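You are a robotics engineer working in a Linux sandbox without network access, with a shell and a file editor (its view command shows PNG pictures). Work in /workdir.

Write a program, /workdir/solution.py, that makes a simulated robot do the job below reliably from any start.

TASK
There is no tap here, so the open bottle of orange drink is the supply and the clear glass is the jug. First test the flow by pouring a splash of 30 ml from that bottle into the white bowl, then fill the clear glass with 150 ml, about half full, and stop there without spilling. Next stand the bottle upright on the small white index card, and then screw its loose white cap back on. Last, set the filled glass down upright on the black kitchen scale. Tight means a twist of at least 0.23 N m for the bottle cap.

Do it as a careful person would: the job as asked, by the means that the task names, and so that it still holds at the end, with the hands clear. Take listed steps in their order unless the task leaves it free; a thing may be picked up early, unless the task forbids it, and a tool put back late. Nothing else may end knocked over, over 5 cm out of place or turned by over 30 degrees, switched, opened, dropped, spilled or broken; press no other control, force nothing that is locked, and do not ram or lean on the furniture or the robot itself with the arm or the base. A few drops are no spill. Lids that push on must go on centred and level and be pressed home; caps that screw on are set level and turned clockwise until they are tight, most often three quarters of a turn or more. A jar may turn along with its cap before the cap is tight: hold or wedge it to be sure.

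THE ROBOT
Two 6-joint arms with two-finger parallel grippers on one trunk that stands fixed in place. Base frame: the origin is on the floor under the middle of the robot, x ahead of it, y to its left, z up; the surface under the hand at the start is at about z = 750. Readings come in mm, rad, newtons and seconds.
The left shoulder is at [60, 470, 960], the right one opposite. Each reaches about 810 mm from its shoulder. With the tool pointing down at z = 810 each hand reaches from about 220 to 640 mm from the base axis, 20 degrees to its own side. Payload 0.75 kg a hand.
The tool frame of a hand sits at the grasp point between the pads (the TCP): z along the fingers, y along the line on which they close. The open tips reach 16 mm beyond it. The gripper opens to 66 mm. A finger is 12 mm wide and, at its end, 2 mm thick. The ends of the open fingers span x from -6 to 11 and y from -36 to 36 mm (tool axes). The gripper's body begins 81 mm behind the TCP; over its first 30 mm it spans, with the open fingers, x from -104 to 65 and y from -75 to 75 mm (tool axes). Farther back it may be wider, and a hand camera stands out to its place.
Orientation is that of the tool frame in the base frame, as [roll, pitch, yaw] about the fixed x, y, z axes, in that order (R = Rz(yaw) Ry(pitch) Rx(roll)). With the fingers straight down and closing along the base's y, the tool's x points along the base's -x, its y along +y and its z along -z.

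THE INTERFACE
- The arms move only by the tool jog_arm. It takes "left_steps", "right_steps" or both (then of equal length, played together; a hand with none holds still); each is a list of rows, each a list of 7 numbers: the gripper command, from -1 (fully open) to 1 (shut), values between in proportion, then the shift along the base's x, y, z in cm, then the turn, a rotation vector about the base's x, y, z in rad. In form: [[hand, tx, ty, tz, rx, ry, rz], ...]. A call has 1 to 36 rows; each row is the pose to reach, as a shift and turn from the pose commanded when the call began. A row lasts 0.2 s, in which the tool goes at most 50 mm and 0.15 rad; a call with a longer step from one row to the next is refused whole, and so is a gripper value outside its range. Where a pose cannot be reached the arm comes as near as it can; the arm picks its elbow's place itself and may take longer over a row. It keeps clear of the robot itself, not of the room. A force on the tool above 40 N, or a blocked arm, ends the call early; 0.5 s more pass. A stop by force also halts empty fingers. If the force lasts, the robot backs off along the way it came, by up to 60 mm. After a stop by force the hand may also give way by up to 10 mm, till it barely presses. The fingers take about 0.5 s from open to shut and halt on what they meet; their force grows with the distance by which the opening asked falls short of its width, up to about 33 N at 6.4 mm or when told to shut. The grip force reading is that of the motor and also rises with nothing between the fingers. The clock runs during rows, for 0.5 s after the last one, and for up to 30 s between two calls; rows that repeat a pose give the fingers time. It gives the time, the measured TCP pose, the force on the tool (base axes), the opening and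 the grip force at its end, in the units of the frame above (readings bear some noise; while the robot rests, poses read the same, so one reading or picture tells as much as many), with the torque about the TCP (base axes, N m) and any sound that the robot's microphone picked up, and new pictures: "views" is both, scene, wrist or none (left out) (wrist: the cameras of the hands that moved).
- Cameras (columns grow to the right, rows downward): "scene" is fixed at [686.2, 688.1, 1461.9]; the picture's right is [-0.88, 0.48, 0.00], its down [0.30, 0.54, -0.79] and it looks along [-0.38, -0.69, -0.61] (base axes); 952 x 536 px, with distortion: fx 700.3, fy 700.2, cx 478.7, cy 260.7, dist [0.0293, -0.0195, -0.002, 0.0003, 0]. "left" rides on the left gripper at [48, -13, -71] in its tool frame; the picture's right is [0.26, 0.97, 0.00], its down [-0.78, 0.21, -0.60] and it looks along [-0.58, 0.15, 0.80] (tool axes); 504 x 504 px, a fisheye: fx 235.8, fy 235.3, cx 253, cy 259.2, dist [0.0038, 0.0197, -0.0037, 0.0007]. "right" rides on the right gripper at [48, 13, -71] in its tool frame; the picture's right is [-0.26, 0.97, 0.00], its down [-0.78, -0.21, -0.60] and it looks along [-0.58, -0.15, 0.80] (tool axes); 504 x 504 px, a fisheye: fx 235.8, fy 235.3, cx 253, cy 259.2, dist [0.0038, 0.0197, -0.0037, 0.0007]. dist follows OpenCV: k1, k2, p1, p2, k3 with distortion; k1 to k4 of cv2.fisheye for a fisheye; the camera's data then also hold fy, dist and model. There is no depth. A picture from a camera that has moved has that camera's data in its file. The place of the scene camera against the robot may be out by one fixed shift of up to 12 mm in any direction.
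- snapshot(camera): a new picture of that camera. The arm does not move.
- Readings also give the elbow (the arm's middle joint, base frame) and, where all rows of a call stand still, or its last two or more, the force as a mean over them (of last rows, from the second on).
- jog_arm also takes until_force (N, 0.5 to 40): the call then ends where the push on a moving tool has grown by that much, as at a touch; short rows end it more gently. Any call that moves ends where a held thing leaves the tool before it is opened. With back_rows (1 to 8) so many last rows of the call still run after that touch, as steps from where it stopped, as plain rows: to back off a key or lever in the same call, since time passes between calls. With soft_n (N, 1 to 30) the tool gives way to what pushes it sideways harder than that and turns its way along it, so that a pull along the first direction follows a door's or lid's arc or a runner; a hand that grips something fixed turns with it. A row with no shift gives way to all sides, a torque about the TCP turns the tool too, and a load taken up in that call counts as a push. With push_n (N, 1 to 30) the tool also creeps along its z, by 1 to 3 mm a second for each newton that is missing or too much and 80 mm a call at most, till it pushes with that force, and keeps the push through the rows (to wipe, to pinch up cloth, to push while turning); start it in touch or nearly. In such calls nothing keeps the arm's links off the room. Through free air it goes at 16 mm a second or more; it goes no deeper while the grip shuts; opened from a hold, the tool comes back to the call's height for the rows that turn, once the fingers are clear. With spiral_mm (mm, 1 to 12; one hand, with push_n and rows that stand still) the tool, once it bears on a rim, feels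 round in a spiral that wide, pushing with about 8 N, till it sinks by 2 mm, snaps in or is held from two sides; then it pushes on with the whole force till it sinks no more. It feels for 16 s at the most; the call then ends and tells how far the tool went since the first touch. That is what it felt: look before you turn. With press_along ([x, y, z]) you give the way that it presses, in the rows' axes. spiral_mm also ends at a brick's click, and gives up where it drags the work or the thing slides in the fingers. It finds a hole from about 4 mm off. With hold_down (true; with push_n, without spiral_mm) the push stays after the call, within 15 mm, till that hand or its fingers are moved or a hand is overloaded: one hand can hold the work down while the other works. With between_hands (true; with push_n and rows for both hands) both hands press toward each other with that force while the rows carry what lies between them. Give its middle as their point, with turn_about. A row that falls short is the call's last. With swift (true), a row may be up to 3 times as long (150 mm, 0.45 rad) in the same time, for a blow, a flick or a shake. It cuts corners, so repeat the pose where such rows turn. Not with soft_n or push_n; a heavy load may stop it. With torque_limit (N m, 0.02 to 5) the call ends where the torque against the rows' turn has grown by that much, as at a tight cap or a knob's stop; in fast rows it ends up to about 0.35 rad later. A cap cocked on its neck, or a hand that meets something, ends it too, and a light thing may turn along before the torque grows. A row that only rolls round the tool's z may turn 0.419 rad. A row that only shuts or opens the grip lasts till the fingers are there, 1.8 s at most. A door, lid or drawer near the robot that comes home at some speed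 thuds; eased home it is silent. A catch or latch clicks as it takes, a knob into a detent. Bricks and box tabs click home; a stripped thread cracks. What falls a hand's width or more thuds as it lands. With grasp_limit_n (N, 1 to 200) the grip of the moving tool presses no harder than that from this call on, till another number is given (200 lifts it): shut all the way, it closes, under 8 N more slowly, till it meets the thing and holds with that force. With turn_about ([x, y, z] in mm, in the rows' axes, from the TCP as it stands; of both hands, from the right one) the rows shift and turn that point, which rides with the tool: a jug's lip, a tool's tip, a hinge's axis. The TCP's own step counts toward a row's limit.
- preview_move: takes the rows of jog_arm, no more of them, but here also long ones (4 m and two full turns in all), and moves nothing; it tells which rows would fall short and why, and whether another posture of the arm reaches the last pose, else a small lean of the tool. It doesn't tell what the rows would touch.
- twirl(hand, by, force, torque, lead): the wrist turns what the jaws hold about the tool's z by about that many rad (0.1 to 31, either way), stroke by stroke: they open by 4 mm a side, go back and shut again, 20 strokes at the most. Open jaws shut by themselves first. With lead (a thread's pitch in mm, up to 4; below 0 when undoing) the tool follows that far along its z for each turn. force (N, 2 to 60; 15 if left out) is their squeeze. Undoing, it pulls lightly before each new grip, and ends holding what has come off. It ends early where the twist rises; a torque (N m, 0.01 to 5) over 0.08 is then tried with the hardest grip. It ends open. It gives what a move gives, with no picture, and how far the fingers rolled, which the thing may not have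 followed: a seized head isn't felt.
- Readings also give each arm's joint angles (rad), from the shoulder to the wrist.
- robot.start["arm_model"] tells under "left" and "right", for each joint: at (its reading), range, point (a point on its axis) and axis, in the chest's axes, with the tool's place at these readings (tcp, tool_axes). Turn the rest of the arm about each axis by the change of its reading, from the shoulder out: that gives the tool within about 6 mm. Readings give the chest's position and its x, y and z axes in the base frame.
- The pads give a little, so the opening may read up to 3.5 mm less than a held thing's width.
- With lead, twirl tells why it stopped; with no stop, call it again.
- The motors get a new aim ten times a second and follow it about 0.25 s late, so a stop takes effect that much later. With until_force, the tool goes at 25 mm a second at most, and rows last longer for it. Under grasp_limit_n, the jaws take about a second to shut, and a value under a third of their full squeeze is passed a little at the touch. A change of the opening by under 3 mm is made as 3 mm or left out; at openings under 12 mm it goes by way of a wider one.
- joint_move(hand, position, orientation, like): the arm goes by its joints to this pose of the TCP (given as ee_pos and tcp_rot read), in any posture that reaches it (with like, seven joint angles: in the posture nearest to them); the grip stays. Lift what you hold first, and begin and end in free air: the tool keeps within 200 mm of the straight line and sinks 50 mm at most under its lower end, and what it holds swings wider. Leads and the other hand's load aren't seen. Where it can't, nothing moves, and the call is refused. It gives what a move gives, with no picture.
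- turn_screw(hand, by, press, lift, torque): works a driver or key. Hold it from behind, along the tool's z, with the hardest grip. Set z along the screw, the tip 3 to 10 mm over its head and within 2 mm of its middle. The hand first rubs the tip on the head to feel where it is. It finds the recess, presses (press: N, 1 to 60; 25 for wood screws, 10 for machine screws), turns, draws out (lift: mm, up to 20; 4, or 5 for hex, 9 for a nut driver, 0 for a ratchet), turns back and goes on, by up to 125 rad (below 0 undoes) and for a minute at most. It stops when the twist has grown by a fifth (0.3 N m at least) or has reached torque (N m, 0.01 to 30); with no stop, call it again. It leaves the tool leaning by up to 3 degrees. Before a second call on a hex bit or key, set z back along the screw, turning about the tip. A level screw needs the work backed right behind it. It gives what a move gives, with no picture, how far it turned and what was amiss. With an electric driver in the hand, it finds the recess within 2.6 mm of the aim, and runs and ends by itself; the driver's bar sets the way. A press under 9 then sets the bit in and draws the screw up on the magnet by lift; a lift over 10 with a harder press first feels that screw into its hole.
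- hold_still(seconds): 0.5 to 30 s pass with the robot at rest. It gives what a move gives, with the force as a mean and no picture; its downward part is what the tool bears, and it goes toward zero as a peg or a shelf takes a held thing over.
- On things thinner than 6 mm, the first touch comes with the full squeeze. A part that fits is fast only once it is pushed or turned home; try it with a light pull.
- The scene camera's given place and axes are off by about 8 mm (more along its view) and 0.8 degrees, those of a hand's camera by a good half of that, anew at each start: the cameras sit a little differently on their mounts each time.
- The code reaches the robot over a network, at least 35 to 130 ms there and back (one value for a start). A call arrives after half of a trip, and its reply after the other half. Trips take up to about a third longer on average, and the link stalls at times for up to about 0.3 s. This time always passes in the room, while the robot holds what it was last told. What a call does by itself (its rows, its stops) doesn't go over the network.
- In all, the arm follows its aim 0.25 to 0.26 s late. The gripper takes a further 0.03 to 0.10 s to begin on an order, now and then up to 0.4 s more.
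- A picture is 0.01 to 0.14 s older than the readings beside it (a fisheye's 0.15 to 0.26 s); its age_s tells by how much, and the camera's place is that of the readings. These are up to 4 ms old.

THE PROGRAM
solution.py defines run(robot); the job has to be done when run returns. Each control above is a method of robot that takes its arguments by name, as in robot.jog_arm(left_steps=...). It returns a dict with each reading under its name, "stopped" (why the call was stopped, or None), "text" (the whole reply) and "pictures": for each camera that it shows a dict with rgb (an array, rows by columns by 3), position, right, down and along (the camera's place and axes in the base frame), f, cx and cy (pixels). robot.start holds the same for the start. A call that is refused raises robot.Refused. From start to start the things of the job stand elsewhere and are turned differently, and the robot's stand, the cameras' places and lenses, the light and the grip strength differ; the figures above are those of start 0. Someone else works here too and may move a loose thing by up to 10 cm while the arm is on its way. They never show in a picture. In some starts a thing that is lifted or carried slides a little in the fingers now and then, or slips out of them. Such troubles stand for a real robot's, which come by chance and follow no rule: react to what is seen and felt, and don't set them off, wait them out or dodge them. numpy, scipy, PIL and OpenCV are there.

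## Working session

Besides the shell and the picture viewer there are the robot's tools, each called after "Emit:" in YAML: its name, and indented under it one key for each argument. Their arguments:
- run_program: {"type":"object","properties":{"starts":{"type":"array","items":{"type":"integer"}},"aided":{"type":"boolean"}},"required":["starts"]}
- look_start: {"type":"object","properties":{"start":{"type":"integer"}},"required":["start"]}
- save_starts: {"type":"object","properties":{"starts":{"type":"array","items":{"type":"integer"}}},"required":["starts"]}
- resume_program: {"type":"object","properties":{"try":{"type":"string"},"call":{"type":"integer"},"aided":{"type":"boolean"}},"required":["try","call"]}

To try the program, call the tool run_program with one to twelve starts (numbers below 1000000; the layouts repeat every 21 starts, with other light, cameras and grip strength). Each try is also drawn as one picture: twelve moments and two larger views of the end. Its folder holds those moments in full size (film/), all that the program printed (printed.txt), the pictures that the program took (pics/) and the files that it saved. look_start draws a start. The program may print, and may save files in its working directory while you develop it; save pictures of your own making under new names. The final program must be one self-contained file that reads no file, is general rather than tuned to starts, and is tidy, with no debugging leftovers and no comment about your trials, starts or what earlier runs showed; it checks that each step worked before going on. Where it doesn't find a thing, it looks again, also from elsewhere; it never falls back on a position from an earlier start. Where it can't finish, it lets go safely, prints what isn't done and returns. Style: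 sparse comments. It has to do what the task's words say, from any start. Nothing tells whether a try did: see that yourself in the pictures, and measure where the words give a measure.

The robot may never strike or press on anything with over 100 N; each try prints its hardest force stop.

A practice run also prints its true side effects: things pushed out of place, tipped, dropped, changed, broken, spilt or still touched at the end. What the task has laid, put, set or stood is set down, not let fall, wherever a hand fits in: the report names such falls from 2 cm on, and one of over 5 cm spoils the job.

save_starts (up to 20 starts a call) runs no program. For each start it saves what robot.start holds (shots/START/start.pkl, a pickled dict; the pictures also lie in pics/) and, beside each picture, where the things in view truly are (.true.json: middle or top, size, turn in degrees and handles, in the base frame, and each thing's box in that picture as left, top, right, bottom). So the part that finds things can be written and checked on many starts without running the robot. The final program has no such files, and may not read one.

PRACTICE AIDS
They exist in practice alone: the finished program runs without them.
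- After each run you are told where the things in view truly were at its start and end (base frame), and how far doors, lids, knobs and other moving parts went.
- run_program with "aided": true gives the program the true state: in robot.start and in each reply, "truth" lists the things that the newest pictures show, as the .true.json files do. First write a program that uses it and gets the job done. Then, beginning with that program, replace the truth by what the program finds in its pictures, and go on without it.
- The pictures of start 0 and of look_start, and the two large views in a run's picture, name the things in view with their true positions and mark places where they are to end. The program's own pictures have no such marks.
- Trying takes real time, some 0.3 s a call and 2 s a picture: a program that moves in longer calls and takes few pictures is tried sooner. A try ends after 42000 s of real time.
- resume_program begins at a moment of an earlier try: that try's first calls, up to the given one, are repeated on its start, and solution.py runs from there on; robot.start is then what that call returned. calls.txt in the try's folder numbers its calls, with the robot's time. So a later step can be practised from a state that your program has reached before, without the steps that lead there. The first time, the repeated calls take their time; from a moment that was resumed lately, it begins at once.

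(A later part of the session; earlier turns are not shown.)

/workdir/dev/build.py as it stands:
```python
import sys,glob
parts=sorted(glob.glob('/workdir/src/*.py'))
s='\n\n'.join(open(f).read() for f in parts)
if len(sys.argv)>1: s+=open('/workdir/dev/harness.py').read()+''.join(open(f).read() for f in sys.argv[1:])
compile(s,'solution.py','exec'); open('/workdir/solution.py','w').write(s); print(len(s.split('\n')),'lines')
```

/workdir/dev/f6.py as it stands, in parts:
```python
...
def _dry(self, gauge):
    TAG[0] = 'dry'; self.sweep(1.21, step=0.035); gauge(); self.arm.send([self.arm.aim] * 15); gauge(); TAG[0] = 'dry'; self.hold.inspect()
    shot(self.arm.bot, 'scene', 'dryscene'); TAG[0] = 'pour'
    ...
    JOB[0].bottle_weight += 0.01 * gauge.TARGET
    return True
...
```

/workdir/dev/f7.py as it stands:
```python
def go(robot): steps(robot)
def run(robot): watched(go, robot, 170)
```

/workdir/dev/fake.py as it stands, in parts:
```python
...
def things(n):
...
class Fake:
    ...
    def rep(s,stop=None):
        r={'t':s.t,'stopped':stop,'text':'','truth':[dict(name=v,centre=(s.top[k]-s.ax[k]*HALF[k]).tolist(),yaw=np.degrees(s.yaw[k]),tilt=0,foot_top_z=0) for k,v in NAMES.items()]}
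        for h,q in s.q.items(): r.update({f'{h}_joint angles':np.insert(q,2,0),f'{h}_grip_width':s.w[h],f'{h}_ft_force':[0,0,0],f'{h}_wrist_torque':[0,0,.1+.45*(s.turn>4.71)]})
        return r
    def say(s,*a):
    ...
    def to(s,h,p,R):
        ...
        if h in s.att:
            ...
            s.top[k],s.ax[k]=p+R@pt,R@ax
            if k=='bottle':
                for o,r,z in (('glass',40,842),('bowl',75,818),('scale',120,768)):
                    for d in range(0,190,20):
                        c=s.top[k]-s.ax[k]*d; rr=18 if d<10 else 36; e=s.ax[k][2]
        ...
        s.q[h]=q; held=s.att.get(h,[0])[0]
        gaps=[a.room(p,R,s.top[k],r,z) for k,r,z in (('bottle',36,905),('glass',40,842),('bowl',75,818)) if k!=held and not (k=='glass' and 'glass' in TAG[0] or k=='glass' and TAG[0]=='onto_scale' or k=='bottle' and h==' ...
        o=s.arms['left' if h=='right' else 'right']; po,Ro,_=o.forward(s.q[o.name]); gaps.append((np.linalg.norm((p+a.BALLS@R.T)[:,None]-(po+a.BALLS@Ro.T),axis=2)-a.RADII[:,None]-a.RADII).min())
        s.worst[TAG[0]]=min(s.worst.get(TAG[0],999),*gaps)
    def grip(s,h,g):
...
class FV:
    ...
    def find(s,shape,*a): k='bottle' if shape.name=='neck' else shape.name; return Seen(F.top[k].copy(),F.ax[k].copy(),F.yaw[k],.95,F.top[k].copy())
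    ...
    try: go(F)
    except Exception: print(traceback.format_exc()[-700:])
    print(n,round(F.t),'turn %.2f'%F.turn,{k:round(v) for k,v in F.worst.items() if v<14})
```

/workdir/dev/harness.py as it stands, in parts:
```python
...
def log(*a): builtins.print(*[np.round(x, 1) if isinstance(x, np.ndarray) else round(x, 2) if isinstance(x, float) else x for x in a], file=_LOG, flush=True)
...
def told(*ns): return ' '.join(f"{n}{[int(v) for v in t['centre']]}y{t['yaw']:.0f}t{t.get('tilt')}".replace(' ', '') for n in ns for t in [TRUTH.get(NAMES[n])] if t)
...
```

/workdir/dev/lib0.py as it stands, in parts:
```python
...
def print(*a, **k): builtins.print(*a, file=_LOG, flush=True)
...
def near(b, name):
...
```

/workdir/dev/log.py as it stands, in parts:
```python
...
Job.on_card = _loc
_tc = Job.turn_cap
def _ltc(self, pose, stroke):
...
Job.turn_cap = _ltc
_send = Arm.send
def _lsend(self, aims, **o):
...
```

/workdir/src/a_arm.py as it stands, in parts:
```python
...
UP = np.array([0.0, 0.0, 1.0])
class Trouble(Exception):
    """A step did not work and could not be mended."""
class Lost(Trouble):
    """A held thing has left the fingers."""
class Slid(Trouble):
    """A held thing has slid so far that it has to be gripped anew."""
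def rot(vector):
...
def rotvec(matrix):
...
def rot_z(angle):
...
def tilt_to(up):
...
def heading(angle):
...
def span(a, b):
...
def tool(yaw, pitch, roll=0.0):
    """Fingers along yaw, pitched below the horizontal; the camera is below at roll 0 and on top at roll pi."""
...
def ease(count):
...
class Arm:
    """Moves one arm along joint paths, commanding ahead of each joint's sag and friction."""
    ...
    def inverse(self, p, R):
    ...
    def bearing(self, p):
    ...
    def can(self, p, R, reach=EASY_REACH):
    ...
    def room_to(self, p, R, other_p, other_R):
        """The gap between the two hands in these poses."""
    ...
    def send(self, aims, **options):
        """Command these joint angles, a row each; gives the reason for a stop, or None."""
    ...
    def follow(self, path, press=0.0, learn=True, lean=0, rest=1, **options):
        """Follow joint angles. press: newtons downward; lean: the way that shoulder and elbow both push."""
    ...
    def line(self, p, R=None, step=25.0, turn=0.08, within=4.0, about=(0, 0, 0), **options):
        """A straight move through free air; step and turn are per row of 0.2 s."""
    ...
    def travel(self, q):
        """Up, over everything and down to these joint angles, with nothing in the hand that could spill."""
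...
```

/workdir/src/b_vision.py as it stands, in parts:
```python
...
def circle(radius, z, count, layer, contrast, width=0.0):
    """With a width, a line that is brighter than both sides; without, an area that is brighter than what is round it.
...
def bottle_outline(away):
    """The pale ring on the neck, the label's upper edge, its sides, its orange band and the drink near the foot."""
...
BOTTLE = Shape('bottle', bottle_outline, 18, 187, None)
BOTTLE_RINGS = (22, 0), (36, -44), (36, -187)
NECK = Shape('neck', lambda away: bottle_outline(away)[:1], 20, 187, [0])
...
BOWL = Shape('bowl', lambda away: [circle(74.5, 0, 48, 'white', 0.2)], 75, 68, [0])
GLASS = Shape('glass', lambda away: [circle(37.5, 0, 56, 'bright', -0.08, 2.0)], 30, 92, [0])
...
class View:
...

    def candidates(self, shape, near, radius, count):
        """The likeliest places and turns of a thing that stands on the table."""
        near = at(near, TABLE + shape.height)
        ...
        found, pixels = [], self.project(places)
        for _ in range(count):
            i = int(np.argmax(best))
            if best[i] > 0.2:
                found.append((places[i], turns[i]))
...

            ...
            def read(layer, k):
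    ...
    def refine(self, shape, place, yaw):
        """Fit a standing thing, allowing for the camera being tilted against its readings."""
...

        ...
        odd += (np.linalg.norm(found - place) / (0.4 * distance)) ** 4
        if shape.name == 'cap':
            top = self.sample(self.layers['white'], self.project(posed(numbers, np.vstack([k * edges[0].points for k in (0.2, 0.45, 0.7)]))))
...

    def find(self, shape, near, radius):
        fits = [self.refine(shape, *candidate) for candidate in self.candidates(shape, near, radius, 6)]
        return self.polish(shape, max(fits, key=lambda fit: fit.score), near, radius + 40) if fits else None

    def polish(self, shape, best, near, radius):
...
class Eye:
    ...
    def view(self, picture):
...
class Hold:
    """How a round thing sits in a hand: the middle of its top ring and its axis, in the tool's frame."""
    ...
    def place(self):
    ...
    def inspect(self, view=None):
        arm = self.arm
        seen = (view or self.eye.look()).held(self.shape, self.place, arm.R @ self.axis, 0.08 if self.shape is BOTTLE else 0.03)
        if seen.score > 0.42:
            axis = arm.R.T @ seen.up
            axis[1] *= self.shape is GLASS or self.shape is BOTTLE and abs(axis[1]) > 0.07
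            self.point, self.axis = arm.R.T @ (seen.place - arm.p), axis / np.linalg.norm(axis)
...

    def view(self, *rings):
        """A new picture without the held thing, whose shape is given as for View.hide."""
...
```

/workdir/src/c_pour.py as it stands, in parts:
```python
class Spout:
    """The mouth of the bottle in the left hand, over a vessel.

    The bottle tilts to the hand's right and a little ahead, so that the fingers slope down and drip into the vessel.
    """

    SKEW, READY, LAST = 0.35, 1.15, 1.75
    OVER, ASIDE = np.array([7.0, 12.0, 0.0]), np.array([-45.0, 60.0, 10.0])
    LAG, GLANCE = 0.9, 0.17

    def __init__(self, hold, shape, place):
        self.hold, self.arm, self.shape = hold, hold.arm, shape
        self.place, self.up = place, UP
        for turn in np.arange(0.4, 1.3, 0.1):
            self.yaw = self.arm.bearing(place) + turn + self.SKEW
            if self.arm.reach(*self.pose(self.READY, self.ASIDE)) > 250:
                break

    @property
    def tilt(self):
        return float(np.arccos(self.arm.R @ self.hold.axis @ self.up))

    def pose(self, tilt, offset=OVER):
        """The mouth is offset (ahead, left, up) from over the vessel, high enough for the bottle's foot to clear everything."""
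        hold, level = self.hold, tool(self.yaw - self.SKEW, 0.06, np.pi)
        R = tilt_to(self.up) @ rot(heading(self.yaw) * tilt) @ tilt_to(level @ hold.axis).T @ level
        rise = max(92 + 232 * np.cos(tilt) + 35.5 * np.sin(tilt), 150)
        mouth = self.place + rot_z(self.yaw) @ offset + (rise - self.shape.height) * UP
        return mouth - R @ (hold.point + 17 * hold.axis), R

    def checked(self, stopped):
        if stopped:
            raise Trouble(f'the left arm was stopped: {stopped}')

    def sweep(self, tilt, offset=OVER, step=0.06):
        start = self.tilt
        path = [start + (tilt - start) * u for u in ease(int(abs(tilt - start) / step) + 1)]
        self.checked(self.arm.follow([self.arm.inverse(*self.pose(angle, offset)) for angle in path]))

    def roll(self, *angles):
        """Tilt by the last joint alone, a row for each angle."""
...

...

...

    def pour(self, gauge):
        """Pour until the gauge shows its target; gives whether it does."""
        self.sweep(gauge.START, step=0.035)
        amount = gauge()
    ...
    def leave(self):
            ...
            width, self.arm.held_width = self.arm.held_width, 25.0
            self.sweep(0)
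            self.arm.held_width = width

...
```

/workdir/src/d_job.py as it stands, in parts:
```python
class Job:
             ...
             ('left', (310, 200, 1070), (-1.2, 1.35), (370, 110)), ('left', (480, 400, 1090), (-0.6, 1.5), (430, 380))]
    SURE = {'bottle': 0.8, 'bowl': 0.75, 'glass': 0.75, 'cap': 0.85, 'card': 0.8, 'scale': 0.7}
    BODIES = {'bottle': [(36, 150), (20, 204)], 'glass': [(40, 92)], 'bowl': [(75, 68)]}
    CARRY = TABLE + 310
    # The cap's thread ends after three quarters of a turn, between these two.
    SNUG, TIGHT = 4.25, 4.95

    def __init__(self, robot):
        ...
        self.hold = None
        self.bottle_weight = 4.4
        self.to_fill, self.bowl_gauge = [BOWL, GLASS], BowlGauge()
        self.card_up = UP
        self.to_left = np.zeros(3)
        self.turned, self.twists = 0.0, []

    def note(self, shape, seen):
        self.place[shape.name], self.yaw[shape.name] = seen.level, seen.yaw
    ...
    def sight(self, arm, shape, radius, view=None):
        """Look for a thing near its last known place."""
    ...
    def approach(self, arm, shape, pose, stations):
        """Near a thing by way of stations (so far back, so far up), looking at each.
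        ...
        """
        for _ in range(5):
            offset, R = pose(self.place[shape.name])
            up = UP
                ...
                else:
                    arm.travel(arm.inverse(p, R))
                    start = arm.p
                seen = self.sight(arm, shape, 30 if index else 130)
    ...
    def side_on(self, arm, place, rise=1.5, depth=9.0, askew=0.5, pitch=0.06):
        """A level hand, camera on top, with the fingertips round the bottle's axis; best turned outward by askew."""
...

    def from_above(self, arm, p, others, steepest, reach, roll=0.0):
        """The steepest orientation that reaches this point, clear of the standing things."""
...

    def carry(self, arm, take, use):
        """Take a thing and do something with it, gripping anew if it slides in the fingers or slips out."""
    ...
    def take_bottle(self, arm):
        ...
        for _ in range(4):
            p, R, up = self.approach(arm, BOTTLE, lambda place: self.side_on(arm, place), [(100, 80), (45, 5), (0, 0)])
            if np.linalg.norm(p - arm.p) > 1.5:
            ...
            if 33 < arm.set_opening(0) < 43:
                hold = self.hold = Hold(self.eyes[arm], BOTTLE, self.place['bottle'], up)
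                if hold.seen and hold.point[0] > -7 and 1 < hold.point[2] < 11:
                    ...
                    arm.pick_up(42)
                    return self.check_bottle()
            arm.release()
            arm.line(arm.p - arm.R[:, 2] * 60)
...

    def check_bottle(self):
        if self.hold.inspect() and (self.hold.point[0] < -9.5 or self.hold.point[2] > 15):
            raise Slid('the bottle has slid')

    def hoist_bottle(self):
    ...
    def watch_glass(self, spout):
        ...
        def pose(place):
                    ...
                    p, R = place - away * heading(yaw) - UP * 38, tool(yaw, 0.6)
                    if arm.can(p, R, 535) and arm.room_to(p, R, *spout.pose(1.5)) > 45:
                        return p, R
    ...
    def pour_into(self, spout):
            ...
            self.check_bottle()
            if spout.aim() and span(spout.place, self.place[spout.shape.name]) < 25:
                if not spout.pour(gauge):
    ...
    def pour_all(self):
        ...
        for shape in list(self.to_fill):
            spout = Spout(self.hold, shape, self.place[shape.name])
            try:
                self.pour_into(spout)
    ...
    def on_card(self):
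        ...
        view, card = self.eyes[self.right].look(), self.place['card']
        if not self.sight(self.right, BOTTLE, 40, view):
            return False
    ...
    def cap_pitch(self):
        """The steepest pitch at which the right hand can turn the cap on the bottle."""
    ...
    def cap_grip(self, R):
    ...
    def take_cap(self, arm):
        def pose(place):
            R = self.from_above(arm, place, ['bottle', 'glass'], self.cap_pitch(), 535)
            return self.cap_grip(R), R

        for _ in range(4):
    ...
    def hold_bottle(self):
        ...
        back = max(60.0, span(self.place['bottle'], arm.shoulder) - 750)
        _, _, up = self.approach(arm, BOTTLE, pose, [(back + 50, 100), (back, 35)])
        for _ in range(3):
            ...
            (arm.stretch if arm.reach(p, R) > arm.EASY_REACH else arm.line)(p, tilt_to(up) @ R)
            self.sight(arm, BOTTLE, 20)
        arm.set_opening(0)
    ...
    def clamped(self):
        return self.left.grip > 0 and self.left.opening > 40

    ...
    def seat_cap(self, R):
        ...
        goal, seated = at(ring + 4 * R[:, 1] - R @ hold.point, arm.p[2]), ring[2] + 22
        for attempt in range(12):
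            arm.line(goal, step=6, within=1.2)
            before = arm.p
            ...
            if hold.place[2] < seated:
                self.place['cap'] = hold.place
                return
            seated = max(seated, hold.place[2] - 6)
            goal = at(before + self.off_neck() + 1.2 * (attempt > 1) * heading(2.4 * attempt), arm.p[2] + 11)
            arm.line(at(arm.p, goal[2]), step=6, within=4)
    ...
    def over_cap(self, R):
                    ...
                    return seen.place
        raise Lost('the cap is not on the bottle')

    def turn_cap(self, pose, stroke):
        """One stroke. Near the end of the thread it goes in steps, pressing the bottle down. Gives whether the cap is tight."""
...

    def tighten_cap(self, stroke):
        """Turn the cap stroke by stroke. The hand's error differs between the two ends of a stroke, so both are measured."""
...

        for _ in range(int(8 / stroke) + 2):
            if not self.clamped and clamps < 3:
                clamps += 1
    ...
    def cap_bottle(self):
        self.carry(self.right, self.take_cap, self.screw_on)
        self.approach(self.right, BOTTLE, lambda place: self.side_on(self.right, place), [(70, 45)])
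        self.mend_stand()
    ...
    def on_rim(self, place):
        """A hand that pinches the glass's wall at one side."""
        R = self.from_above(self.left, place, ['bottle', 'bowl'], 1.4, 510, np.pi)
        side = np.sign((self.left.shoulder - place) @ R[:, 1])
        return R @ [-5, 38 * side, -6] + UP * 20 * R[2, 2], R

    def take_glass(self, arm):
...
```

```bash
cd /workdir; cp -r src old/src_pre23; python3 - <<'E'
import re
def sub(path, pairs):
    s=open(path).read()
    for a,b in pairs:
        assert s.count(a)==1,(path,s.count(a),a[:60])
        s=s.replace(a,b)
    open(path,'w').write(s)
sub('src/b_vision.py',[
("""BOTTLE_RINGS = (22, 0)""","""CAPPED = BOTTLE._replace(outline=lambda away: [circle(20.0, 21.5, 36, 'any', 0.13), *bottle_outline(away)[1:]])
BOTTLE_RINGS = (22, 0)"""),
("""    def candidates(self, shape, near, radius, count):
        \"\"\"The likeliest places and turns of a thing that stands on the table.\"\"\"""",
"""    def candidates(self, shape, near, radius):
        \"\"\"The likeliest places and turns of a thing that stands on the table; the first two lie close to near.\"\"\""""),
("""        for _ in range(count):
            i = int(np.argmax(best))
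""","""        for within in [35] * 2 + [np.inf] * 6:
            i = int(np.argmax(best * (np.hypot(*(places - near).T[:2]) < within)))
"""),
("if shape.name == 'cap':","if shape.name == 'cap' and distance > 170:"),
("""        fits = [self.refine(shape, *candidate) for candidate in self.candidates(shape, near, radius, 6)]
        return self.polish(shape, max(fits, key=lambda fit: fit.score), near, radius + 40) if fits else None
""","""        fits = [self.refine(shape, *candidate) for candidate in self.candidates(shape, near, radius)]
        best = max(fits, key=lambda fit: fit.score + 0.08 * (span(fit.level, near) < 35), default=None)
        return best and self.polish(shape, best, near, radius + 40)
"""),
("""0.08 if self.shape is BOTTLE else 0.03)""","""0.08 if self.shape.name == 'bottle' else 0.03)"""),
("""self.shape is GLASS or self.shape is BOTTLE and abs(axis[1]) > 0.07""","""self.shape is GLASS or self.shape.name == 'bottle' and abs(axis[1]) > 0.07"""),
])
s=open('src/c_pour.py').read()
head=s[:s.index("    def pour(self, gauge):")]
new='''class Spout:
    """The mouth of the bottle in the left hand, over a vessel. The bottle tilts to the hand's right, about the fingers' length.

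    Offsets are (ahead, left, up) from over the vessel's middle.
    """

    READY, LAST = 1.15, 1.75
    BESIDE = (-25, 25, 0)
    LOOKOUTS = (-45, 60, 10), (-20, 60, 10), BESIDE, (-45, 130, 40), (25, 60, 40), (-45, -10, 40), (-105, 60, 40), (40, 120, 40)
    LAG, GLANCE = 0.9, 0.17

    def __init__(self, hold, shape, place):
        self.hold, self.arm, self.shape = hold, hold.arm, shape
        self.place, self.up, self.yaw = place, UP, 0.0
        self.over = (-12, 14, -12) if shape is BOWL else (14, 10, 0)
        self.face()

    @property
    def tilt(self):
        return float(np.arccos(self.arm.R @ self.hold.axis @ self.up))

    def pose(self, tilt, offset):
        """The hand's pose, high enough for the bottle's foot to clear everything."""
        hold, level = self.hold, tool(self.yaw, 0.06, np.pi)
        R = tilt_to(self.up) @ rot(heading(self.yaw) * tilt) @ tilt_to(level @ hold.axis).T @ level
        rise = max(92 + 232 * np.cos(tilt) + 35.5 * np.sin(tilt), 150)
        mouth = self.place + rot_z(self.yaw) @ offset + (rise - self.shape.height) * UP
        return mouth - R @ (hold.point + 17 * hold.axis), R

    def room(self, offset):
        """How much room the bottle's foot, the hand's body and the wrist have to the robot's stand and in the arm's reach."""
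        p, R = self.pose(self.READY, offset)
        foot, body = p + R @ (self.hold.point - 187 * self.hold.axis), p + R @ [-104, 0, -96]
        reach = self.arm.reach(p, R)
        return min(foot[0] - 225, span(body, self.arm.shoulder) - 135, reach - 165, Arm.EASY_REACH - reach)

    def face(self):
        def room(yaw):
            self.yaw = yaw
            return min(self.room(self.BESIDE), self.room(self.over), 30)

        self.yaw = max(self.arm.bearing(self.place) + np.arange(0.4, 1.3, 0.05), key=room)

    def checked(self, stopped):
        if stopped:
            raise Trouble(f'the left arm was stopped: {stopped}')

    def sweep(self, tilt, offset, step=0.06):
        start = self.tilt
        path = [start + (tilt - start) * u for u in ease(int(abs(tilt - start) / step) + 1)]
        self.checked(self.arm.follow([self.arm.inverse(*self.pose(angle, offset)) for angle in path]))

    def roll(self, *angles):
        """Tilt by the last joint alone, a row for each angle."""
        self.checked(self.arm.send([self.arm.aim + [0, 0, 0, 0, 0, self.arm.side * angle] for angle in angles]))

    def locate(self, radius):
        """Much of the vessel is hidden, so a poor fit counts only where the vessel is expected."""
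        seen = self.hold.view(*BOTTLE_RINGS).find(self.shape, self.place, radius)
        if not seen or seen.score < (0.44 if span(seen.level, self.place) < 35 else 0.55):
            return False
        self.place, self.up = seen.level, seen.up
        return True

    def arrive(self):
        """Come to the side of the vessel, from which it can be seen. If it is not there, look from all round."""
        for offset in self.LOOKOUTS:
            if offset is self.BESIDE or self.room(offset) > 0:
                if self.tilt < 0.5:
                    self.arm.line(*self.pose(0, offset), step=22, turn=0.06, within=8)
                    self.sweep(self.READY, offset)
                self.arm.line(*self.pose(self.READY, offset), step=16, within=8)
                if self.locate(130):
                    return self.face()
        raise Trouble(f'the {self.shape.name} was not found')

    def aim(self):
        """Bring the mouth over the vessel; gives whether the vessel is still there."""
        for _ in range(4):
            self.arm.line(*self.pose(self.READY, self.BESIDE), step=14, turn=0.03, within=3)
            if not self.locate(25):
                return False
            if span(self.pose(self.READY, self.BESIDE)[0], self.arm.p) < 6:
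                break
        self.arm.line(*self.pose(self.READY, self.over), step=10, turn=0.03, within=2.5)
        return True

'''
s=s.replace(head,new).replace("self.sweep(gauge.START, step=0.035)","self.sweep(gauge.START, self.over, 0.035)").replace("            self.sweep(0)\n","            self.sweep(0, self.over)\n")
open('src/c_pour.py','w').write(s)

sub('src/d_job.py',[
("'cap': 0.85,","'cap': 0.8,"),
("""    # The cap's thread ends after three quarters of a turn, between these two.
    SNUG, TIGHT = 4.25, 4.95
""","""    # The cap is tight at these twists (N m) once it has been turned so far; its thread ends after three quarters of a turn.
    TURNS, TWISTS = (4.4, 4.85, 5.4), (0.7, 0.4, 0.3)
"""),
("""        self.bottle_weight = 4.4
""","""        self.bottle, self.bottle_weight, self.most_slide = BOTTLE, 4.4, 6.5
"""),
("self.turned, self.twists = 0.0, []\n\n","self.turned = 0.0\n\n"),
("""        for _ in range(5):
            offset, R = pose(self.place[shape.name])""","""        for attempt in range(6):
            offset, R = pose(self.place[shape.name])"""),
("""                    arm.travel(arm.inverse(p, R))
                    start = arm.p""","""                    arm.travel(arm.inverse(p + UP * 30 * (attempt % 3), R))
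                    start = arm.p"""),
("""self.approach(arm, BOTTLE, lambda place: self.side_on(arm, place), [(100""","""self.approach(arm, self.bottle, lambda place: self.side_on(arm, place), [(100"""),
("Hold(self.eyes[arm], BOTTLE, self.place","Hold(self.eyes[arm], self.bottle, self.place"),
("""    def check_bottle(self):
        if self.hold.inspect() and (self.hold.point[0] < -9.5 or self.hold.point[2] > 15):
            raise Slid('the bottle has slid')
""","""    def check_bottle(self, slide=9.5):
        if self.hold.inspect() and (self.hold.point[0] < -slide or self.hold.point[2] > 15):
            self.most_slide += 0.7
            raise Slid('the bottle has slid')
"""),
("*spout.pose(1.5)) > 45","*spout.pose(1.5, spout.over)) > 45"),
("""            self.check_bottle()
            if spout.aim()""","""            if spout.aim()"""),
("""            spout = Spout(self.hold, shape, self.place[shape.name])
""","""            # With the lip sunk between the fingers, the drink would run over them.
            self.check_bottle(self.most_slide)
            spout = Spout(self.hold, shape, self.place[shape.name])
"""),
("if not self.sight(self.right, BOTTLE, 40, view):","if not self.sight(self.right, self.bottle, 40, view):"),
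("self.approach(arm, BOTTLE, pose, [(back + 50","self.approach(arm, self.bottle, pose, [(back + 50"),
("self.sight(arm, BOTTLE, 20)","self.sight(arm, self.bottle, 20)"),
("self.left.opening > 40","self.left.opening > 43"),
("""        for attempt in range(12):
            arm.line(goal""","""        # The camera tells the neck's distance less well than its direction, so the tries are spread along its view.
        for nearer in (1.2, 0.3, 2.2, 1.2, 3.2, -0.6, 0.8, 2.7, 1.7, 4.0, 0.0, 1.2, 2.2, -1.4, 3.4):
            arm.line(goal"""),
("""                self.place['cap'] = hold.place
                return
""","""                self.place['cap'], self.bottle = hold.place, CAPPED
                return
"""),
("+ 1.2 * (attempt > 1) * heading(2.4 * attempt), arm.p","- nearer * np.cross(R[:, 1], UP), arm.p"),
("""        raise Lost('the cap is not on the bottle')""","""        self.bottle = BOTTLE
        raise Lost('the cap is not on the bottle')"""),
("self.turned, self.twists = 0.0, []\n        end","self.turned = 0.0\n        end"),
("range(int(8 / stroke) + 2):\n            if not self.clamped and clamps < 3:","range(int(8 / stroke) + 4):\n            if not self.clamped and clamps < 4:"),
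("self.approach(self.right, BOTTLE, lambda place: self.side_on(self.right","self.approach(self.right, CAPPED, lambda place: self.side_on(self.right"),
])
s=open('src/d_job.py').read()
a,b=s.index("    def turn_cap(self"),s.index("    def tighten_cap(self")
s=s[:a]+'''    def twist(self):
        """The twist between cap and bottle: the mean of what the two wrists feel."""
        axis = self.right.R[:, 2]
        return float(self.right.read('wrist_torque') @ axis / axis[2] - self.left.read('wrist_torque')[2]) / 2

    def turn_cap(self, pose, stroke):
        """One stroke; near the end of the thread it goes in steps. Gives whether the cap is tight."""
        arm, start, before = self.right, self.right.R, self.turned
        free = float(np.clip(self.TURNS[0] - before, 0.15, stroke))
        angles = np.arange(free, stroke + 0.01, 0.12) if stroke - free > 0.6 else [free]
        for last, angle in zip([0, *angles], angles):
            steps = [0, 0] * (last == 0) + list(ease(int((angle - last) / 0.06) + 1))
            stopped = arm.follow([pose(last + (angle - last) * u) for u in steps], press=3.0, rest=2)
            self.turned = before - rotvec(arm.R @ start.T)[2]
            if stopped or not self.clamped:
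                break
            if self.twist() > np.interp(self.turned, self.TURNS, self.TWISTS, left=np.inf):
                return True
        return False

'''+s[b:]
open('src/d_job.py','w').write(s)

s=open('dev/log.py').read()
a,b=s.index("_tc = Job.turn_cap"),s.index("_send = Arm.send")
s=s[:a]+'''_tc = Job.turn_cap; _tw = Job.twist; TW = []
def _ltw(self):
    t = _tw(self); TW.append(f"{self.turned:.2f}:{t:.2f}({-self.left.read('wrist_torque')[2]:.2f})"); return t
Job.twist = _ltw
def _ltc(self, pose, stroke):
    TW.clear(); r = _tc(self, pose, stroke)
    log('STROKE', r, 'of', stroke, *TW, 'left', self.left.opening, 'F', self.right.read('ft_force'), told('bottle', 'cap')); return r
Job.turn_cap = _ltc
'''+s[b:]
open('dev/log.py','w').write(s)
sub('dev/f6.py',[("self.sweep(1.21, step=0.035)","self.sweep(1.21, self.over, 0.035)"),(" TAG[0] = 'dry'; self.hold.inspect()","")])
sub('dev/fake.py',[("f'{h}_wrist_torque':[0,0,.1+.45*(s.turn>4.71)]","f'{h}_wrist_torque':np.array([0,0,.05+.45*(s.turn>4.71)])*(1 if h=='right' else -1)"),
("""            if k=='bottle':
""","""            if k=='bottle':
                if (s.top[k]-187*s.ax[k])[0]<222 or span(p+R@[-104,0,-96],a.shoulder)<130: s.say(TAG[0],'stand',round((s.top[k]-187*s.ax[k])[0]),round(span(p+R@[-104,0,-96],a.shoulder)))
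""")])
E
python3 dev/build.py dev/log.py dev/f7.py; cd tmp; timeout 560 python3 ../dev/fake.py $(seq 0 20) 2>&1 | cut -c1-220
```

```text
1652 lines
Traceback (most recent call last):
  File "/workdir/tmp/../dev/fake.py", line 70, in <module>
    try: go(F)
         ~~^^^
  File "<string>", line 25, in go
  File "<string>", line 1650, in go
  File "<string>", line 1647, in steps
  File "<string>", line 1572, in g
  File "<string>", line 1452, in cap_bottle
  File "<string>", line 1058, in carry
  File "<string>", line 1447, in screw_on
  File "<string>", line 1572, in g
  File "<string>", line 1433, in tighten_cap
  File "<string>", line 1618, in _ltc
  File "<string>", line 1403, in turn_cap
TypeError: can't multiply sequence by non-int of type 'numpy.bool'

0 410 turn 4.40 {'pour': 5}
Traceback (most recent call last):
  File "/workdir/tmp/../dev/fake.py", line 70, in <module>
    try: go(F)
         ~~^^^
  File "<string>", line 25, in go
  File "<string>", line 1650, in go
  File "<string>", line 1647, in steps
  File "<string>", line 1572, in g
  File "<string>", line 1452, in cap_bottle
  File "<string>", line 1058, in carry
  File "<string>", line 1447, in screw_on
  File "<string>", line 1572, in g
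  File "<string>", line 1433, in tighten_cap
  File "<string>", line 1618, in _ltc
  File "<string>", line 1403, in turn_cap
TypeError: can't multiply sequence by non-int of type 'numpy.bool'

1 413 turn 4.40 {'pour': 5}
  !! pour stand 224 129 ['steps', 'pour', 'pour_all', 'pour_into', 'arrive', 'sweep', '_c3', '_j']
Traceback (most recent call last):
  File "/workdir/tmp/../dev/fake.py", line 70, in <module>
    try: go(F)
         ~~^^^
  File "<string>", line 25, in go
  File "<string>", line 1650, in go
  File "<string>", line 1647, in steps
  File "<string>", line 1572, in g
  File "<string>", line 1452, in cap_bottle
  File "<string>", line 1058, in carry
  File "<string>", line 1447, in screw_on
  File "<string>", line 1572, in g
  File "<string>", line 1433, in tighten_cap
  File "<string>", line 1618, in _ltc
  File "<string>", line 1403, in turn_cap
TypeError: can't multiply sequence by non-int of type 'numpy.bool'

2 397 turn 4.40 {'pour': 6}
Traceback (most recent call last):
  File "/workdir/tmp/../dev/fake.py", line 70, in <module>
    try: go(F)
         ~~^^^
  File "<string>", line 25, in go
  File "<string>", line 1650, in go
  File "<string>", line 1647, in steps
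  File "<string>", line 1572, in g
  File "<string>", line 1452, in cap_bottle
  File "<string>", line 1058, in carry
  File "<string>", line 1447, in screw_on
  File "<string>", line 1572, in g
  File "<string>", line 1433, in tighten_cap
  File "<string>", line 1618, in _ltc
  File "<string>", line 1403, in turn_cap
TypeError: can't multiply sequence by non-int of type 'numpy.bool'

3 391 turn 4.39 {'pour': 6, 'seat_cap': 13, 'tighten_cap': 11}
Traceback (most recent call last):
  File "/workdir/tmp/../dev/fake.py", line 70, in <module>
    try: go(F)
         ~~^^^
  File "<string>", line 25, in go
  File "<string>", line 1650, in go
  File "<string>", line 1647, in steps
  File "<string>", line 1572, in g
  File "<string>", line 1452, in cap_bottle
  File "<string>", line 1058, in carry
  File "<string>", line 1447, in screw_on
  File "<string>", line 1572, in g
  File "<string>", line 1433, in tighten_cap
  File "<string>", line 1618, in _ltc
  File "<string>", line 1403, in turn_cap
TypeError: can't multiply sequence by non-int of type 'numpy.bool'

4 419 turn 4.39 {'pour': 11}
Traceback (most recent call last):
  File "/workdir/tmp/../dev/fake.py", line 70, in <module>
    try: go(F)
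         ~~^^^
  File "<string>", line 25, in go
  File "<string>", line 1650, in go
  File "<string>", line 1647, in steps
  File "<string>", line 1572, in g
  File "<string>", line 1452, in cap_bottle
  File "<string>", line 1058, in carry
  File "<string>", line 1447, in screw_on
  File "<string>", line 1572, in g
  File "<string>", line 1433, in tighten_cap
  File "<string>", line 1618, in _ltc
  File "<string>", line 1403, in turn_cap
TypeError: can't multiply sequence by non-int of type 'numpy.bool'

5 399 turn 4.40 {'pour': 11}
Traceback (most recent call last):
  File "/workdir/tmp/../dev/fake.py", line 70, in <module>
    try: go(F)
         ~~^^^
  File "<string>", line 25, in go
  File "<string>", line 1650, in go
  File "<string>", line 1647, in steps
  File "<string>", line 1572, in g
  File "<string>", line 1452, in cap_bottle
  File "<string>", line 1058, in carry
  File "<string>", line 1447, in screw_on
  File "<string>", line 1572, in g
  File "<string>", line 1433, in tighten_cap
  File "<string>", line 1618, in _ltc
  File "<string>", line 1403, in turn_cap
TypeError: can't multiply sequence by non-int of type 'numpy.bool'

6 410 turn 4.40 {'pour': 5}
Traceback (most recent call last):
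  File "/workdir/tmp/../dev/fake.py", line 70, in <module>
    try: go(F)
         ~~^^^
  File "<string>", line 25, in go
  File "<string>", line 1650, in go
  File "<string>", line 1647, in steps
  File "<string>", line 1572, in g
  File "<string>", line 1452, in cap_bottle
  File "<string>", line 1058, in carry
  File "<string>", line 1447, in screw_on
  File "<string>", line 1572, in g
  File "<string>", line 1433, in tighten_cap
  File "<string>", line 1618, in _ltc
  File "<string>", line 1403, in turn_cap
TypeError: can't multiply sequence by non-int of type 'numpy.bool'

7 388 turn 4.39 {'pour': 6, 'seat_cap': 10, 'tighten_cap': 8}
Traceback (most recent call last):
  File "/workdir/tmp/../dev/fake.py", line 70, in <module>
    try: go(F)
         ~~^^^
  File "<string>", line 25, in go
  File "<string>", line 1650, in go
  File "<string>", line 1647, in steps
  File "<string>", line 1572, in g
  File "<string>", line 1452, in cap_bottle
  File "<string>", line 1058, in carry
  File "<string>", line 1447, in screw_on
  File "<string>", line 1572, in g
  File "<string>", line 1433, in tighten_cap
  File "<string>", line 1618, in _ltc
  File "<string>", line 1403, in turn_cap
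TypeError: can't multiply sequence by non-int of type 'numpy.bool'

8 413 turn 4.40 {'pour': 11}
Traceback (most recent call last):
  File "/workdir/tmp/../dev/fake.py", line 70, in <module>
    try: go(F)
         ~~^^^
  File "<string>", line 25, in go
  File "<string>", line 1650, in go
  File "<string>", line 1647, in steps
  File "<string>", line 1572, in g
  File "<string>", line 1452, in cap_bottle
  File "<string>", line 1058, in carry
  File "<string>", line 1447, in screw_on
  File "<string>", line 1572, in g
  File "<string>", line 1433, in tighten_cap
  File "<string>", line 1618, in _ltc
  File "<string>", line 1403, in turn_cap
TypeError: can't multiply sequence by non-int of type 'numpy.bool'

9 419 turn 4.39 {'pour': 5, 'seat_cap': 13, 'tighten_cap': 11}
Traceback (most recent call last):
  File "/workdir/tmp/../dev/fake.py", line 70, in <module>
    try: go(F)
         ~~^^^
  File "<string>", line 25, in go
  File "<string>", line 1650, in go
  File "<string>", line 1647, in steps
  File "<string>", line 1572, in g
  File "<string>", line 1452, in cap_bottle
  File "<string>", line 1058, in carry
  File "<string>", line 1447, in screw_on
  File "<string>", line 1572, in g
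  File "<string>", line 1433, in tighten_cap
  File "<string>", line 1618, in _ltc
  File "<string>", line 1403, in turn_cap
TypeError: can't multiply sequence by non-int of type 'numpy.bool'

10 395 turn 4.39 {'pour': 6, 'seat_cap': 12, 'tighten_cap': 10}
Traceback (most recent call last):
  File "/workdir/tmp/../dev/fake.py", line 70, in <module>
    try: go(F)
         ~~^^^
  File "<string>", line 25, in go
  File "<string>", line 1650, in go
  File "<string>", line 1647, in steps
  File "<string>", line 1572, in g
  File "<string>", line 1452, in cap_bottle
  File "<string>", line 1058, in carry
  File "<string>", line 1447, in screw_on
  File "<string>", line 1572, in g
  File "<string>", line 1433, in tighten_cap
  File "<string>", line 1618, in _ltc
  File "<string>", line 1403, in turn_cap
TypeError: can't multiply sequence by non-int of type 'numpy.bool'

11 418 turn 4.39 {'pour': 5, 'seat_cap': 9, 'tighten_cap': 7}
Traceback (most recent call last):
  File "/workdir/tmp/../dev/fake.py", line 70, in <module>
    try: go(F)
         ~~^^^
  File "<string>", line 25, in go
  File "<string>", line 1650, in go
  File "<string>", line 1647, in steps
  File "<string>", line 1572, in g
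  File "<string>", line 1452, in cap_bottle
  File "<string>", line 1058, in carry
  File "<string>", line 1447, in screw_on
  File "<string>", line 1572, in g
  File "<string>", line 1433, in tighten_cap
  File "<string>", line 1618, in _ltc
  File "<string>", line 1403, in turn_cap
TypeError: can't multiply sequence by non-int of type 'numpy.bool'

12 416 turn 4.40 {'pour': 8}
Traceback (most recent call last):
  File "/workdir/tmp/../dev/fake.py", line 70, in <module>
    try: go(F)
         ~~^^^
  File "<string>", line 25, in go
  File "<string>", line 1650, in go
  File "<string>", line 1647, in steps
  File "<string>", line 1572, in g
  File "<string>", line 1452, in cap_bottle
  File "<string>", line 1058, in carry
  File "<string>", line 1447, in screw_on
  File "<string>", line 1572, in g
  File "<string>", line 1433, in tighten_cap
  File "<string>", line 1618, in _ltc
  File "<string>", line 1403, in turn_cap
TypeError: can't multiply sequence by non-int of type 'numpy.bool'

13 387 turn 4.40 {'pour': 6}
Traceback (most recent call last):
  File "/workdir/tmp/../dev/fake.py", line 70, in <module>
    try: go(F)
         ~~^^^
  File "<string>", line 25, in go
  File "<string>", line 1650, in go
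  File "<string>", line 1647, in steps
  File "<string>", line 1572, in g
  File "<string>", line 1452, in cap_bottle
  File "<string>", line 1058, in carry
  File "<string>", line 1447, in screw_on
  File "<string>", line 1572, in g
  File "<string>", line 1433, in tighten_cap
  File "<string>", line 1618, in _ltc
  File "<string>", line 1403, in turn_cap
TypeError: can't multiply sequence by non-int of type 'numpy.bool'

14 403 turn 4.40 {'pour': 8}
Traceback (most recent call last):
  File "/workdir/tmp/../dev/fake.py", line 70, in <module>
    try: go(F)
         ~~^^^
  File "<string>", line 25, in go
  File "<string>", line 1650, in go
  File "<string>", line 1647, in steps
  File "<string>", line 1572, in g
  File "<string>", line 1452, in cap_bottle
  File "<string>", line 1058, in carry
  File "<string>", line 1447, in screw_on
  File "<string>", line 1572, in g
  File "<string>", line 1433, in tighten_cap
  File "<string>", line 1618, in _ltc
  File "<string>", line 1403, in turn_cap
TypeError: can't multiply sequence by non-int of type 'numpy.bool'

15 379 turn 4.39 {'pour': 6, 'seat_cap': 13, 'tighten_cap': 11}
Traceback (most recent call last):
  File "/workdir/tmp/../dev/fake.py", line 70, in <module>
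    try: go(F)
         ~~^^^
  File "<string>", line 25, in go
  File "<string>", line 1650, in go
  File "<string>", line 1647, in steps
  File "<string>", line 1572, in g
  File "<string>", line 1452, in cap_bottle
  File "<string>", line 1058, in carry
  File "<string>", line 1447, in screw_on
  File "<string>", line 1572, in g
  File "<string>", line 1433, in tighten_cap
  File "<string>", line 1618, in _ltc
  File "<string>", line 1403, in turn_cap
TypeError: can't multiply sequence by non-int of type 'numpy.bool'

16 384 turn 4.40 {'pour': 5}
Traceback (most recent call last):
  File "/workdir/tmp/../dev/fake.py", line 70, in <module>
    try: go(F)
         ~~^^^
  File "<string>", line 25, in go
  File "<string>", line 1650, in go
  File "<string>", line 1647, in steps
  File "<string>", line 1572, in g
  File "<string>", line 1452, in cap_bottle
  File "<string>", line 1058, in carry
  File "<string>", line 1447, in screw_on
  File "<string>", line 1572, in g
  File "<string>", line 1433, in tighten_cap
  File "<string>", line 1618, in _ltc
  File "<string>", line 1403, in turn_cap
TypeError: can't multiply sequence by non-int of type 'numpy.bool'

17 398 turn 4.39 {'pour': 11, 'seat_cap': 12, 'tighten_cap': 11}
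Traceback (most recent call last):
  File "/workdir/tmp/../dev/fake.py", line 70, in <module>
    try: go(F)
         ~~^^^
  File "<string>", line 25, in go
  File "<string>", line 1650, in go
  File "<string>", line 1647, in steps
  File "<string>", line 1572, in g
  File "<string>", line 1452, in cap_bottle
  File "<string>", line 1058, in carry
  File "<string>", line 1447, in screw_on
  File "<string>", line 1572, in g
  File "<string>", line 1433, in tighten_cap
  File "<string>", line 1618, in _ltc
  File "<string>", line 1403, in turn_cap
TypeError: can't multiply sequence by non-int of type 'numpy.bool'

18 380 turn 4.40 {'pour': 6}
  !! pour right range [ 1.08  0.49  0.76 -0.    1.91  1.07] 0.0 582 ['steps', 'pour', 'park', 'travel', 'draw_in', 'stretch', 'swing', 'take_over', '_c3', 'joint_move']
Traceback (most recent call last):
  File "/workdir/tmp/../dev/fake.py", line 70, in <module>
    try: go(F)
         ~~^^^
  File "<string>", line 25, in go
  File "<string>", line 1650, in go
  File "<string>", line 1647, in steps
  File "<string>", line 1572, in g
  File "<string>", line 1452, in cap_bottle
  File "<string>", line 1058, in carry
  File "<string>", line 1447, in screw_on
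  File "<string>", line 1572, in g
  File "<string>", line 1433, in tighten_cap
  File "<string>", line 1618, in _ltc
  File "<string>", line 1403, in turn_cap
TypeError: can't multiply sequence by non-int of type 'numpy.bool'

19 387 turn 4.40 {'pour': 6}
Traceback (most recent call last):
  File "/workdir/tmp/../dev/fake.py", line 70, in <module>
    try: go(F)
         ~~^^^
  File "<string>", line 25, in go
  File "<string>", line 1650, in go
  File "<string>", line 1647, in steps
  File "<string>", line 1572, in g
  File "<string>", line 1452, in cap_bottle
  File "<string>", line 1058, in carry
  File "<string>", line 1447, in screw_on
  File "<string>", line 1572, in g
  File "<string>", line 1433, in tighten_cap
  File "<string>", line 1618, in _ltc
  File "<string>", line 1403, in turn_cap
TypeError: can't multiply sequence by non-int of type 'numpy.bool'

20 414 turn 4.40 {'pour': 5}
```

```bash
cd /workdir; python3 - <<'E'
s=open('src/d_job.py').read()
s=s.replace("""            steps = [0, 0] * (last == 0) + list(ease(int((angle - last) / 0.06) + 1))
""","""            steps = [0, *ease(int((angle - last) / 0.06) + 1)]
""")
open('src/d_job.py','w').write(s)
s=open('dev/fake.py').read()
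s=s.replace("except Exception: print(traceback.format_exc()[-700:])","except Exception as x: print('EXC',repr(x)[:90],[f.name for f in traceback.extract_tb(x.__traceback__)][-3:])")
s=s.replace("gaps=[a.room(p,R,s.top[k],r,z) for","gaps=[(round(a.room(p,R,s.top[k],r,z)),k[:2]) for").replace("gaps.append((np.linalg.norm((p+a.BALLS@R.T)[:,None]-(po+a.BALLS@Ro.T),axis=2)-a.RADII[:,None]-a.RADII).min())","gaps.append((round(a.room_to(p,R,po,Ro)),'hands'))")
s=s.replace("min(s.worst.get(TAG[0],999),*gaps)","min(s.worst.get(TAG[0],(999,'')),*gaps)").replace("{k:round(v) for k,v in F.worst.items() if v<14}","*[f'{k[:8]}:{v[0]}{v[1]}' for k,v in F.worst.items() if v[0]<14]")
open('dev/fake.py','w').write(s)
E
python3 dev/build.py dev/log.py dev/f7.py; cd tmp; timeout 560 python3 ../dev/fake.py $(seq 0 20) 2>&1 | cut -c1-200 | head -40
```

```text
1652 lines
[26, 155] wet s 28 0 500 turn 4.76 pour:5gl
[28, 154] wet s 29 1 505 turn 4.76 pour:5gl
  !! pour stand 224 129 ['steps', 'pour', 'pour_all', 'pour_into', 'arrive', 'sweep', '_c3', '_j']
[27, 149] wet s 26 2 487 turn 4.76 pour:11gl
[26, 150] wet s 26 3 478 turn 4.75 pour:8gl seat_cap:13hands tighten_:11hands
[28, 155] wet s 28 4 509 turn 4.75 pour:5gl take_gla:3bo
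[26, 154] wet s 27 5 489 turn 4.76 pour:5gl
[27, 154] wet s 27 6 500 turn 4.76 pour:5gl
[25, 156] wet s 26 7 477 turn 4.75 pour:6gl seat_cap:10hands tighten_:8hands
[28, 154] wet s 28 8 505 turn 4.76 pour:5gl
[28, 155] wet s 29 9 510 turn 4.75 pour:5gl seat_cap:13hands tighten_:11hands
[27, 155] wet s 27 10 483 turn 4.75 pour:6gl seat_cap:12hands tighten_:10hands
[27, 156] wet s 28 11 506 turn 4.75 pour:5gl seat_cap:9hands tighten_:7hands
[27, 150] wet s 28 12 506 turn 4.76 pour:8gl
[26, 154] wet s 27 13 477 turn 4.76 pour:6gl
[26, 155] wet s 27 14 495 turn 4.76 pour:6gl
[27, 148] wet s 26 15 468 turn 4.75 pour:11gl seat_cap:13hands tighten_:11hands
[27, 155] wet s 28 16 473 turn 4.76 pour:5gl
[28, 149] wet s 28 17 482 turn 4.75 pour:11gl seat_cap:12hands tighten_:11hands
[26, 154] wet s 28 18 468 turn 4.76 pour:6gl
  !! pour right range [ 1.08  0.49  0.76 -0.    1.91  1.07] 0.0 582 ['steps', 'pour', 'park', 'travel', 'draw_in', 'stretch', 'swing', 'take_over', '_c3', 'joint_move']
[26, 154] wet s 27 19 475 turn 4.76 pour:6gl
[26, 149] wet s 26 20 504 turn 4.76 pour:11gl
```

```bash
cd /workdir; cat > dev/ed.py <<'E'
def sub(path, pairs):
    s=open(path).read()
    for a,b in pairs:
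        assert s.count(a)==1,(path,s.count(a),a[:60])
        s=s.replace(a,b)
    open(path,'w').write(s)
def between(path,a,b,new):
    s=open(path).read(); i,j=s.index(a),s.index(b,s.index(a)); open(path,'w').write(s[:i]+new+s[j:])
E
python3 - <<'E'
exec(open('dev/ed.py').read())
between('src/d_job.py',"    def from_above(self","    def carry(self",'''    def from_above(self, arm, place, grip, others, steepest, reach, roll=0.0):
        """The steepest hand that reaches this place, clear of the standing things. grip(R) is its offset from the place."""
        def pose(angles):
            R = tool(arm.bearing(place) - arm.side * angles[0], angles[1], roll)
            return grip(R), R

        def merit(angles):
            offset, R = pose(angles)
            p = place + offset
            if not (arm.can(p, R, reach) and arm.can(p - R[:, 2] * 110, R)):
                return -1e3
            gap = min(self.room(arm, p - R[:, 2] * back, R, *others) for back in (0, 55, 110))
            return min(gap, 30) + 12 * angles[1] - 5 * abs(angles[0])

        turns = np.arange(0.4 if roll else -1.5, 1.51, 0.15)
        angles = max(((turn, pitch) for turn in turns for pitch in np.arange(steepest, 0.5, -0.07)), key=merit)
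        if merit(angles) == -1e3:
            raise Trouble(f'the {arm.name} hand cannot reach {np.round(place).tolist()}')
        return pose(angles)

''')
sub('src/d_job.py',[("""            R = self.from_above(arm, place, ['bottle', 'glass'], self.cap_pitch(), 535)
            return self.cap_grip(R), R
""","""            return self.from_above(arm, place, self.cap_grip, ['bottle', 'glass'], self.cap_pitch(), 535)
"""),
("""        R = self.from_above(self.left, place, ['bottle', 'bowl'], 1.4, 510, np.pi)
        side = np.sign((self.left.shoulder - place) @ R[:, 1])
        return R @ [-5, 38 * side, -6] + UP * 20 * R[2, 2], R
""","""        def grip(R):
            return R @ [-5, 38 * np.sign((self.left.shoulder - place) @ R[:, 1]), -6] + UP * 20 * R[2, 2]

        return self.from_above(self.left, place, grip, ['bottle', 'bowl'], 1.4, 505, np.pi)
""")])
E
python3 dev/build.py dev/log.py dev/f7.py; cd tmp; timeout 560 python3 ../dev/fake.py $(seq 0 20) 2>&1 | cut -c1-200 | sed 's/pour:[0-9]*gl//' | grep "EXC\|!!\|take\|onto\|weigh"; cd ..; python3 dev/build.py dev/log.py dev/f6.py; cd tmp; python3 ../dev/fake.py 0 2>&1 | cut -c1-200
```

```text
1654 lines
  !! pour stand 224 129 ['steps', 'pour', 'pour_all', 'pour_into', 'arrive', 'sweep', '_c3', '_j']
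  !! pour right range [ 1.08  0.49  0.76 -0.    1.91  1.07] 0.0 582 ['steps', 'pour', 'park', 'travel', 'draw_in', 'stretch', 'swing', 'take_over', '_c3', 'joint_move']
1668 lines
[0, 0] wet s 0 0 469 turn 4.77
```

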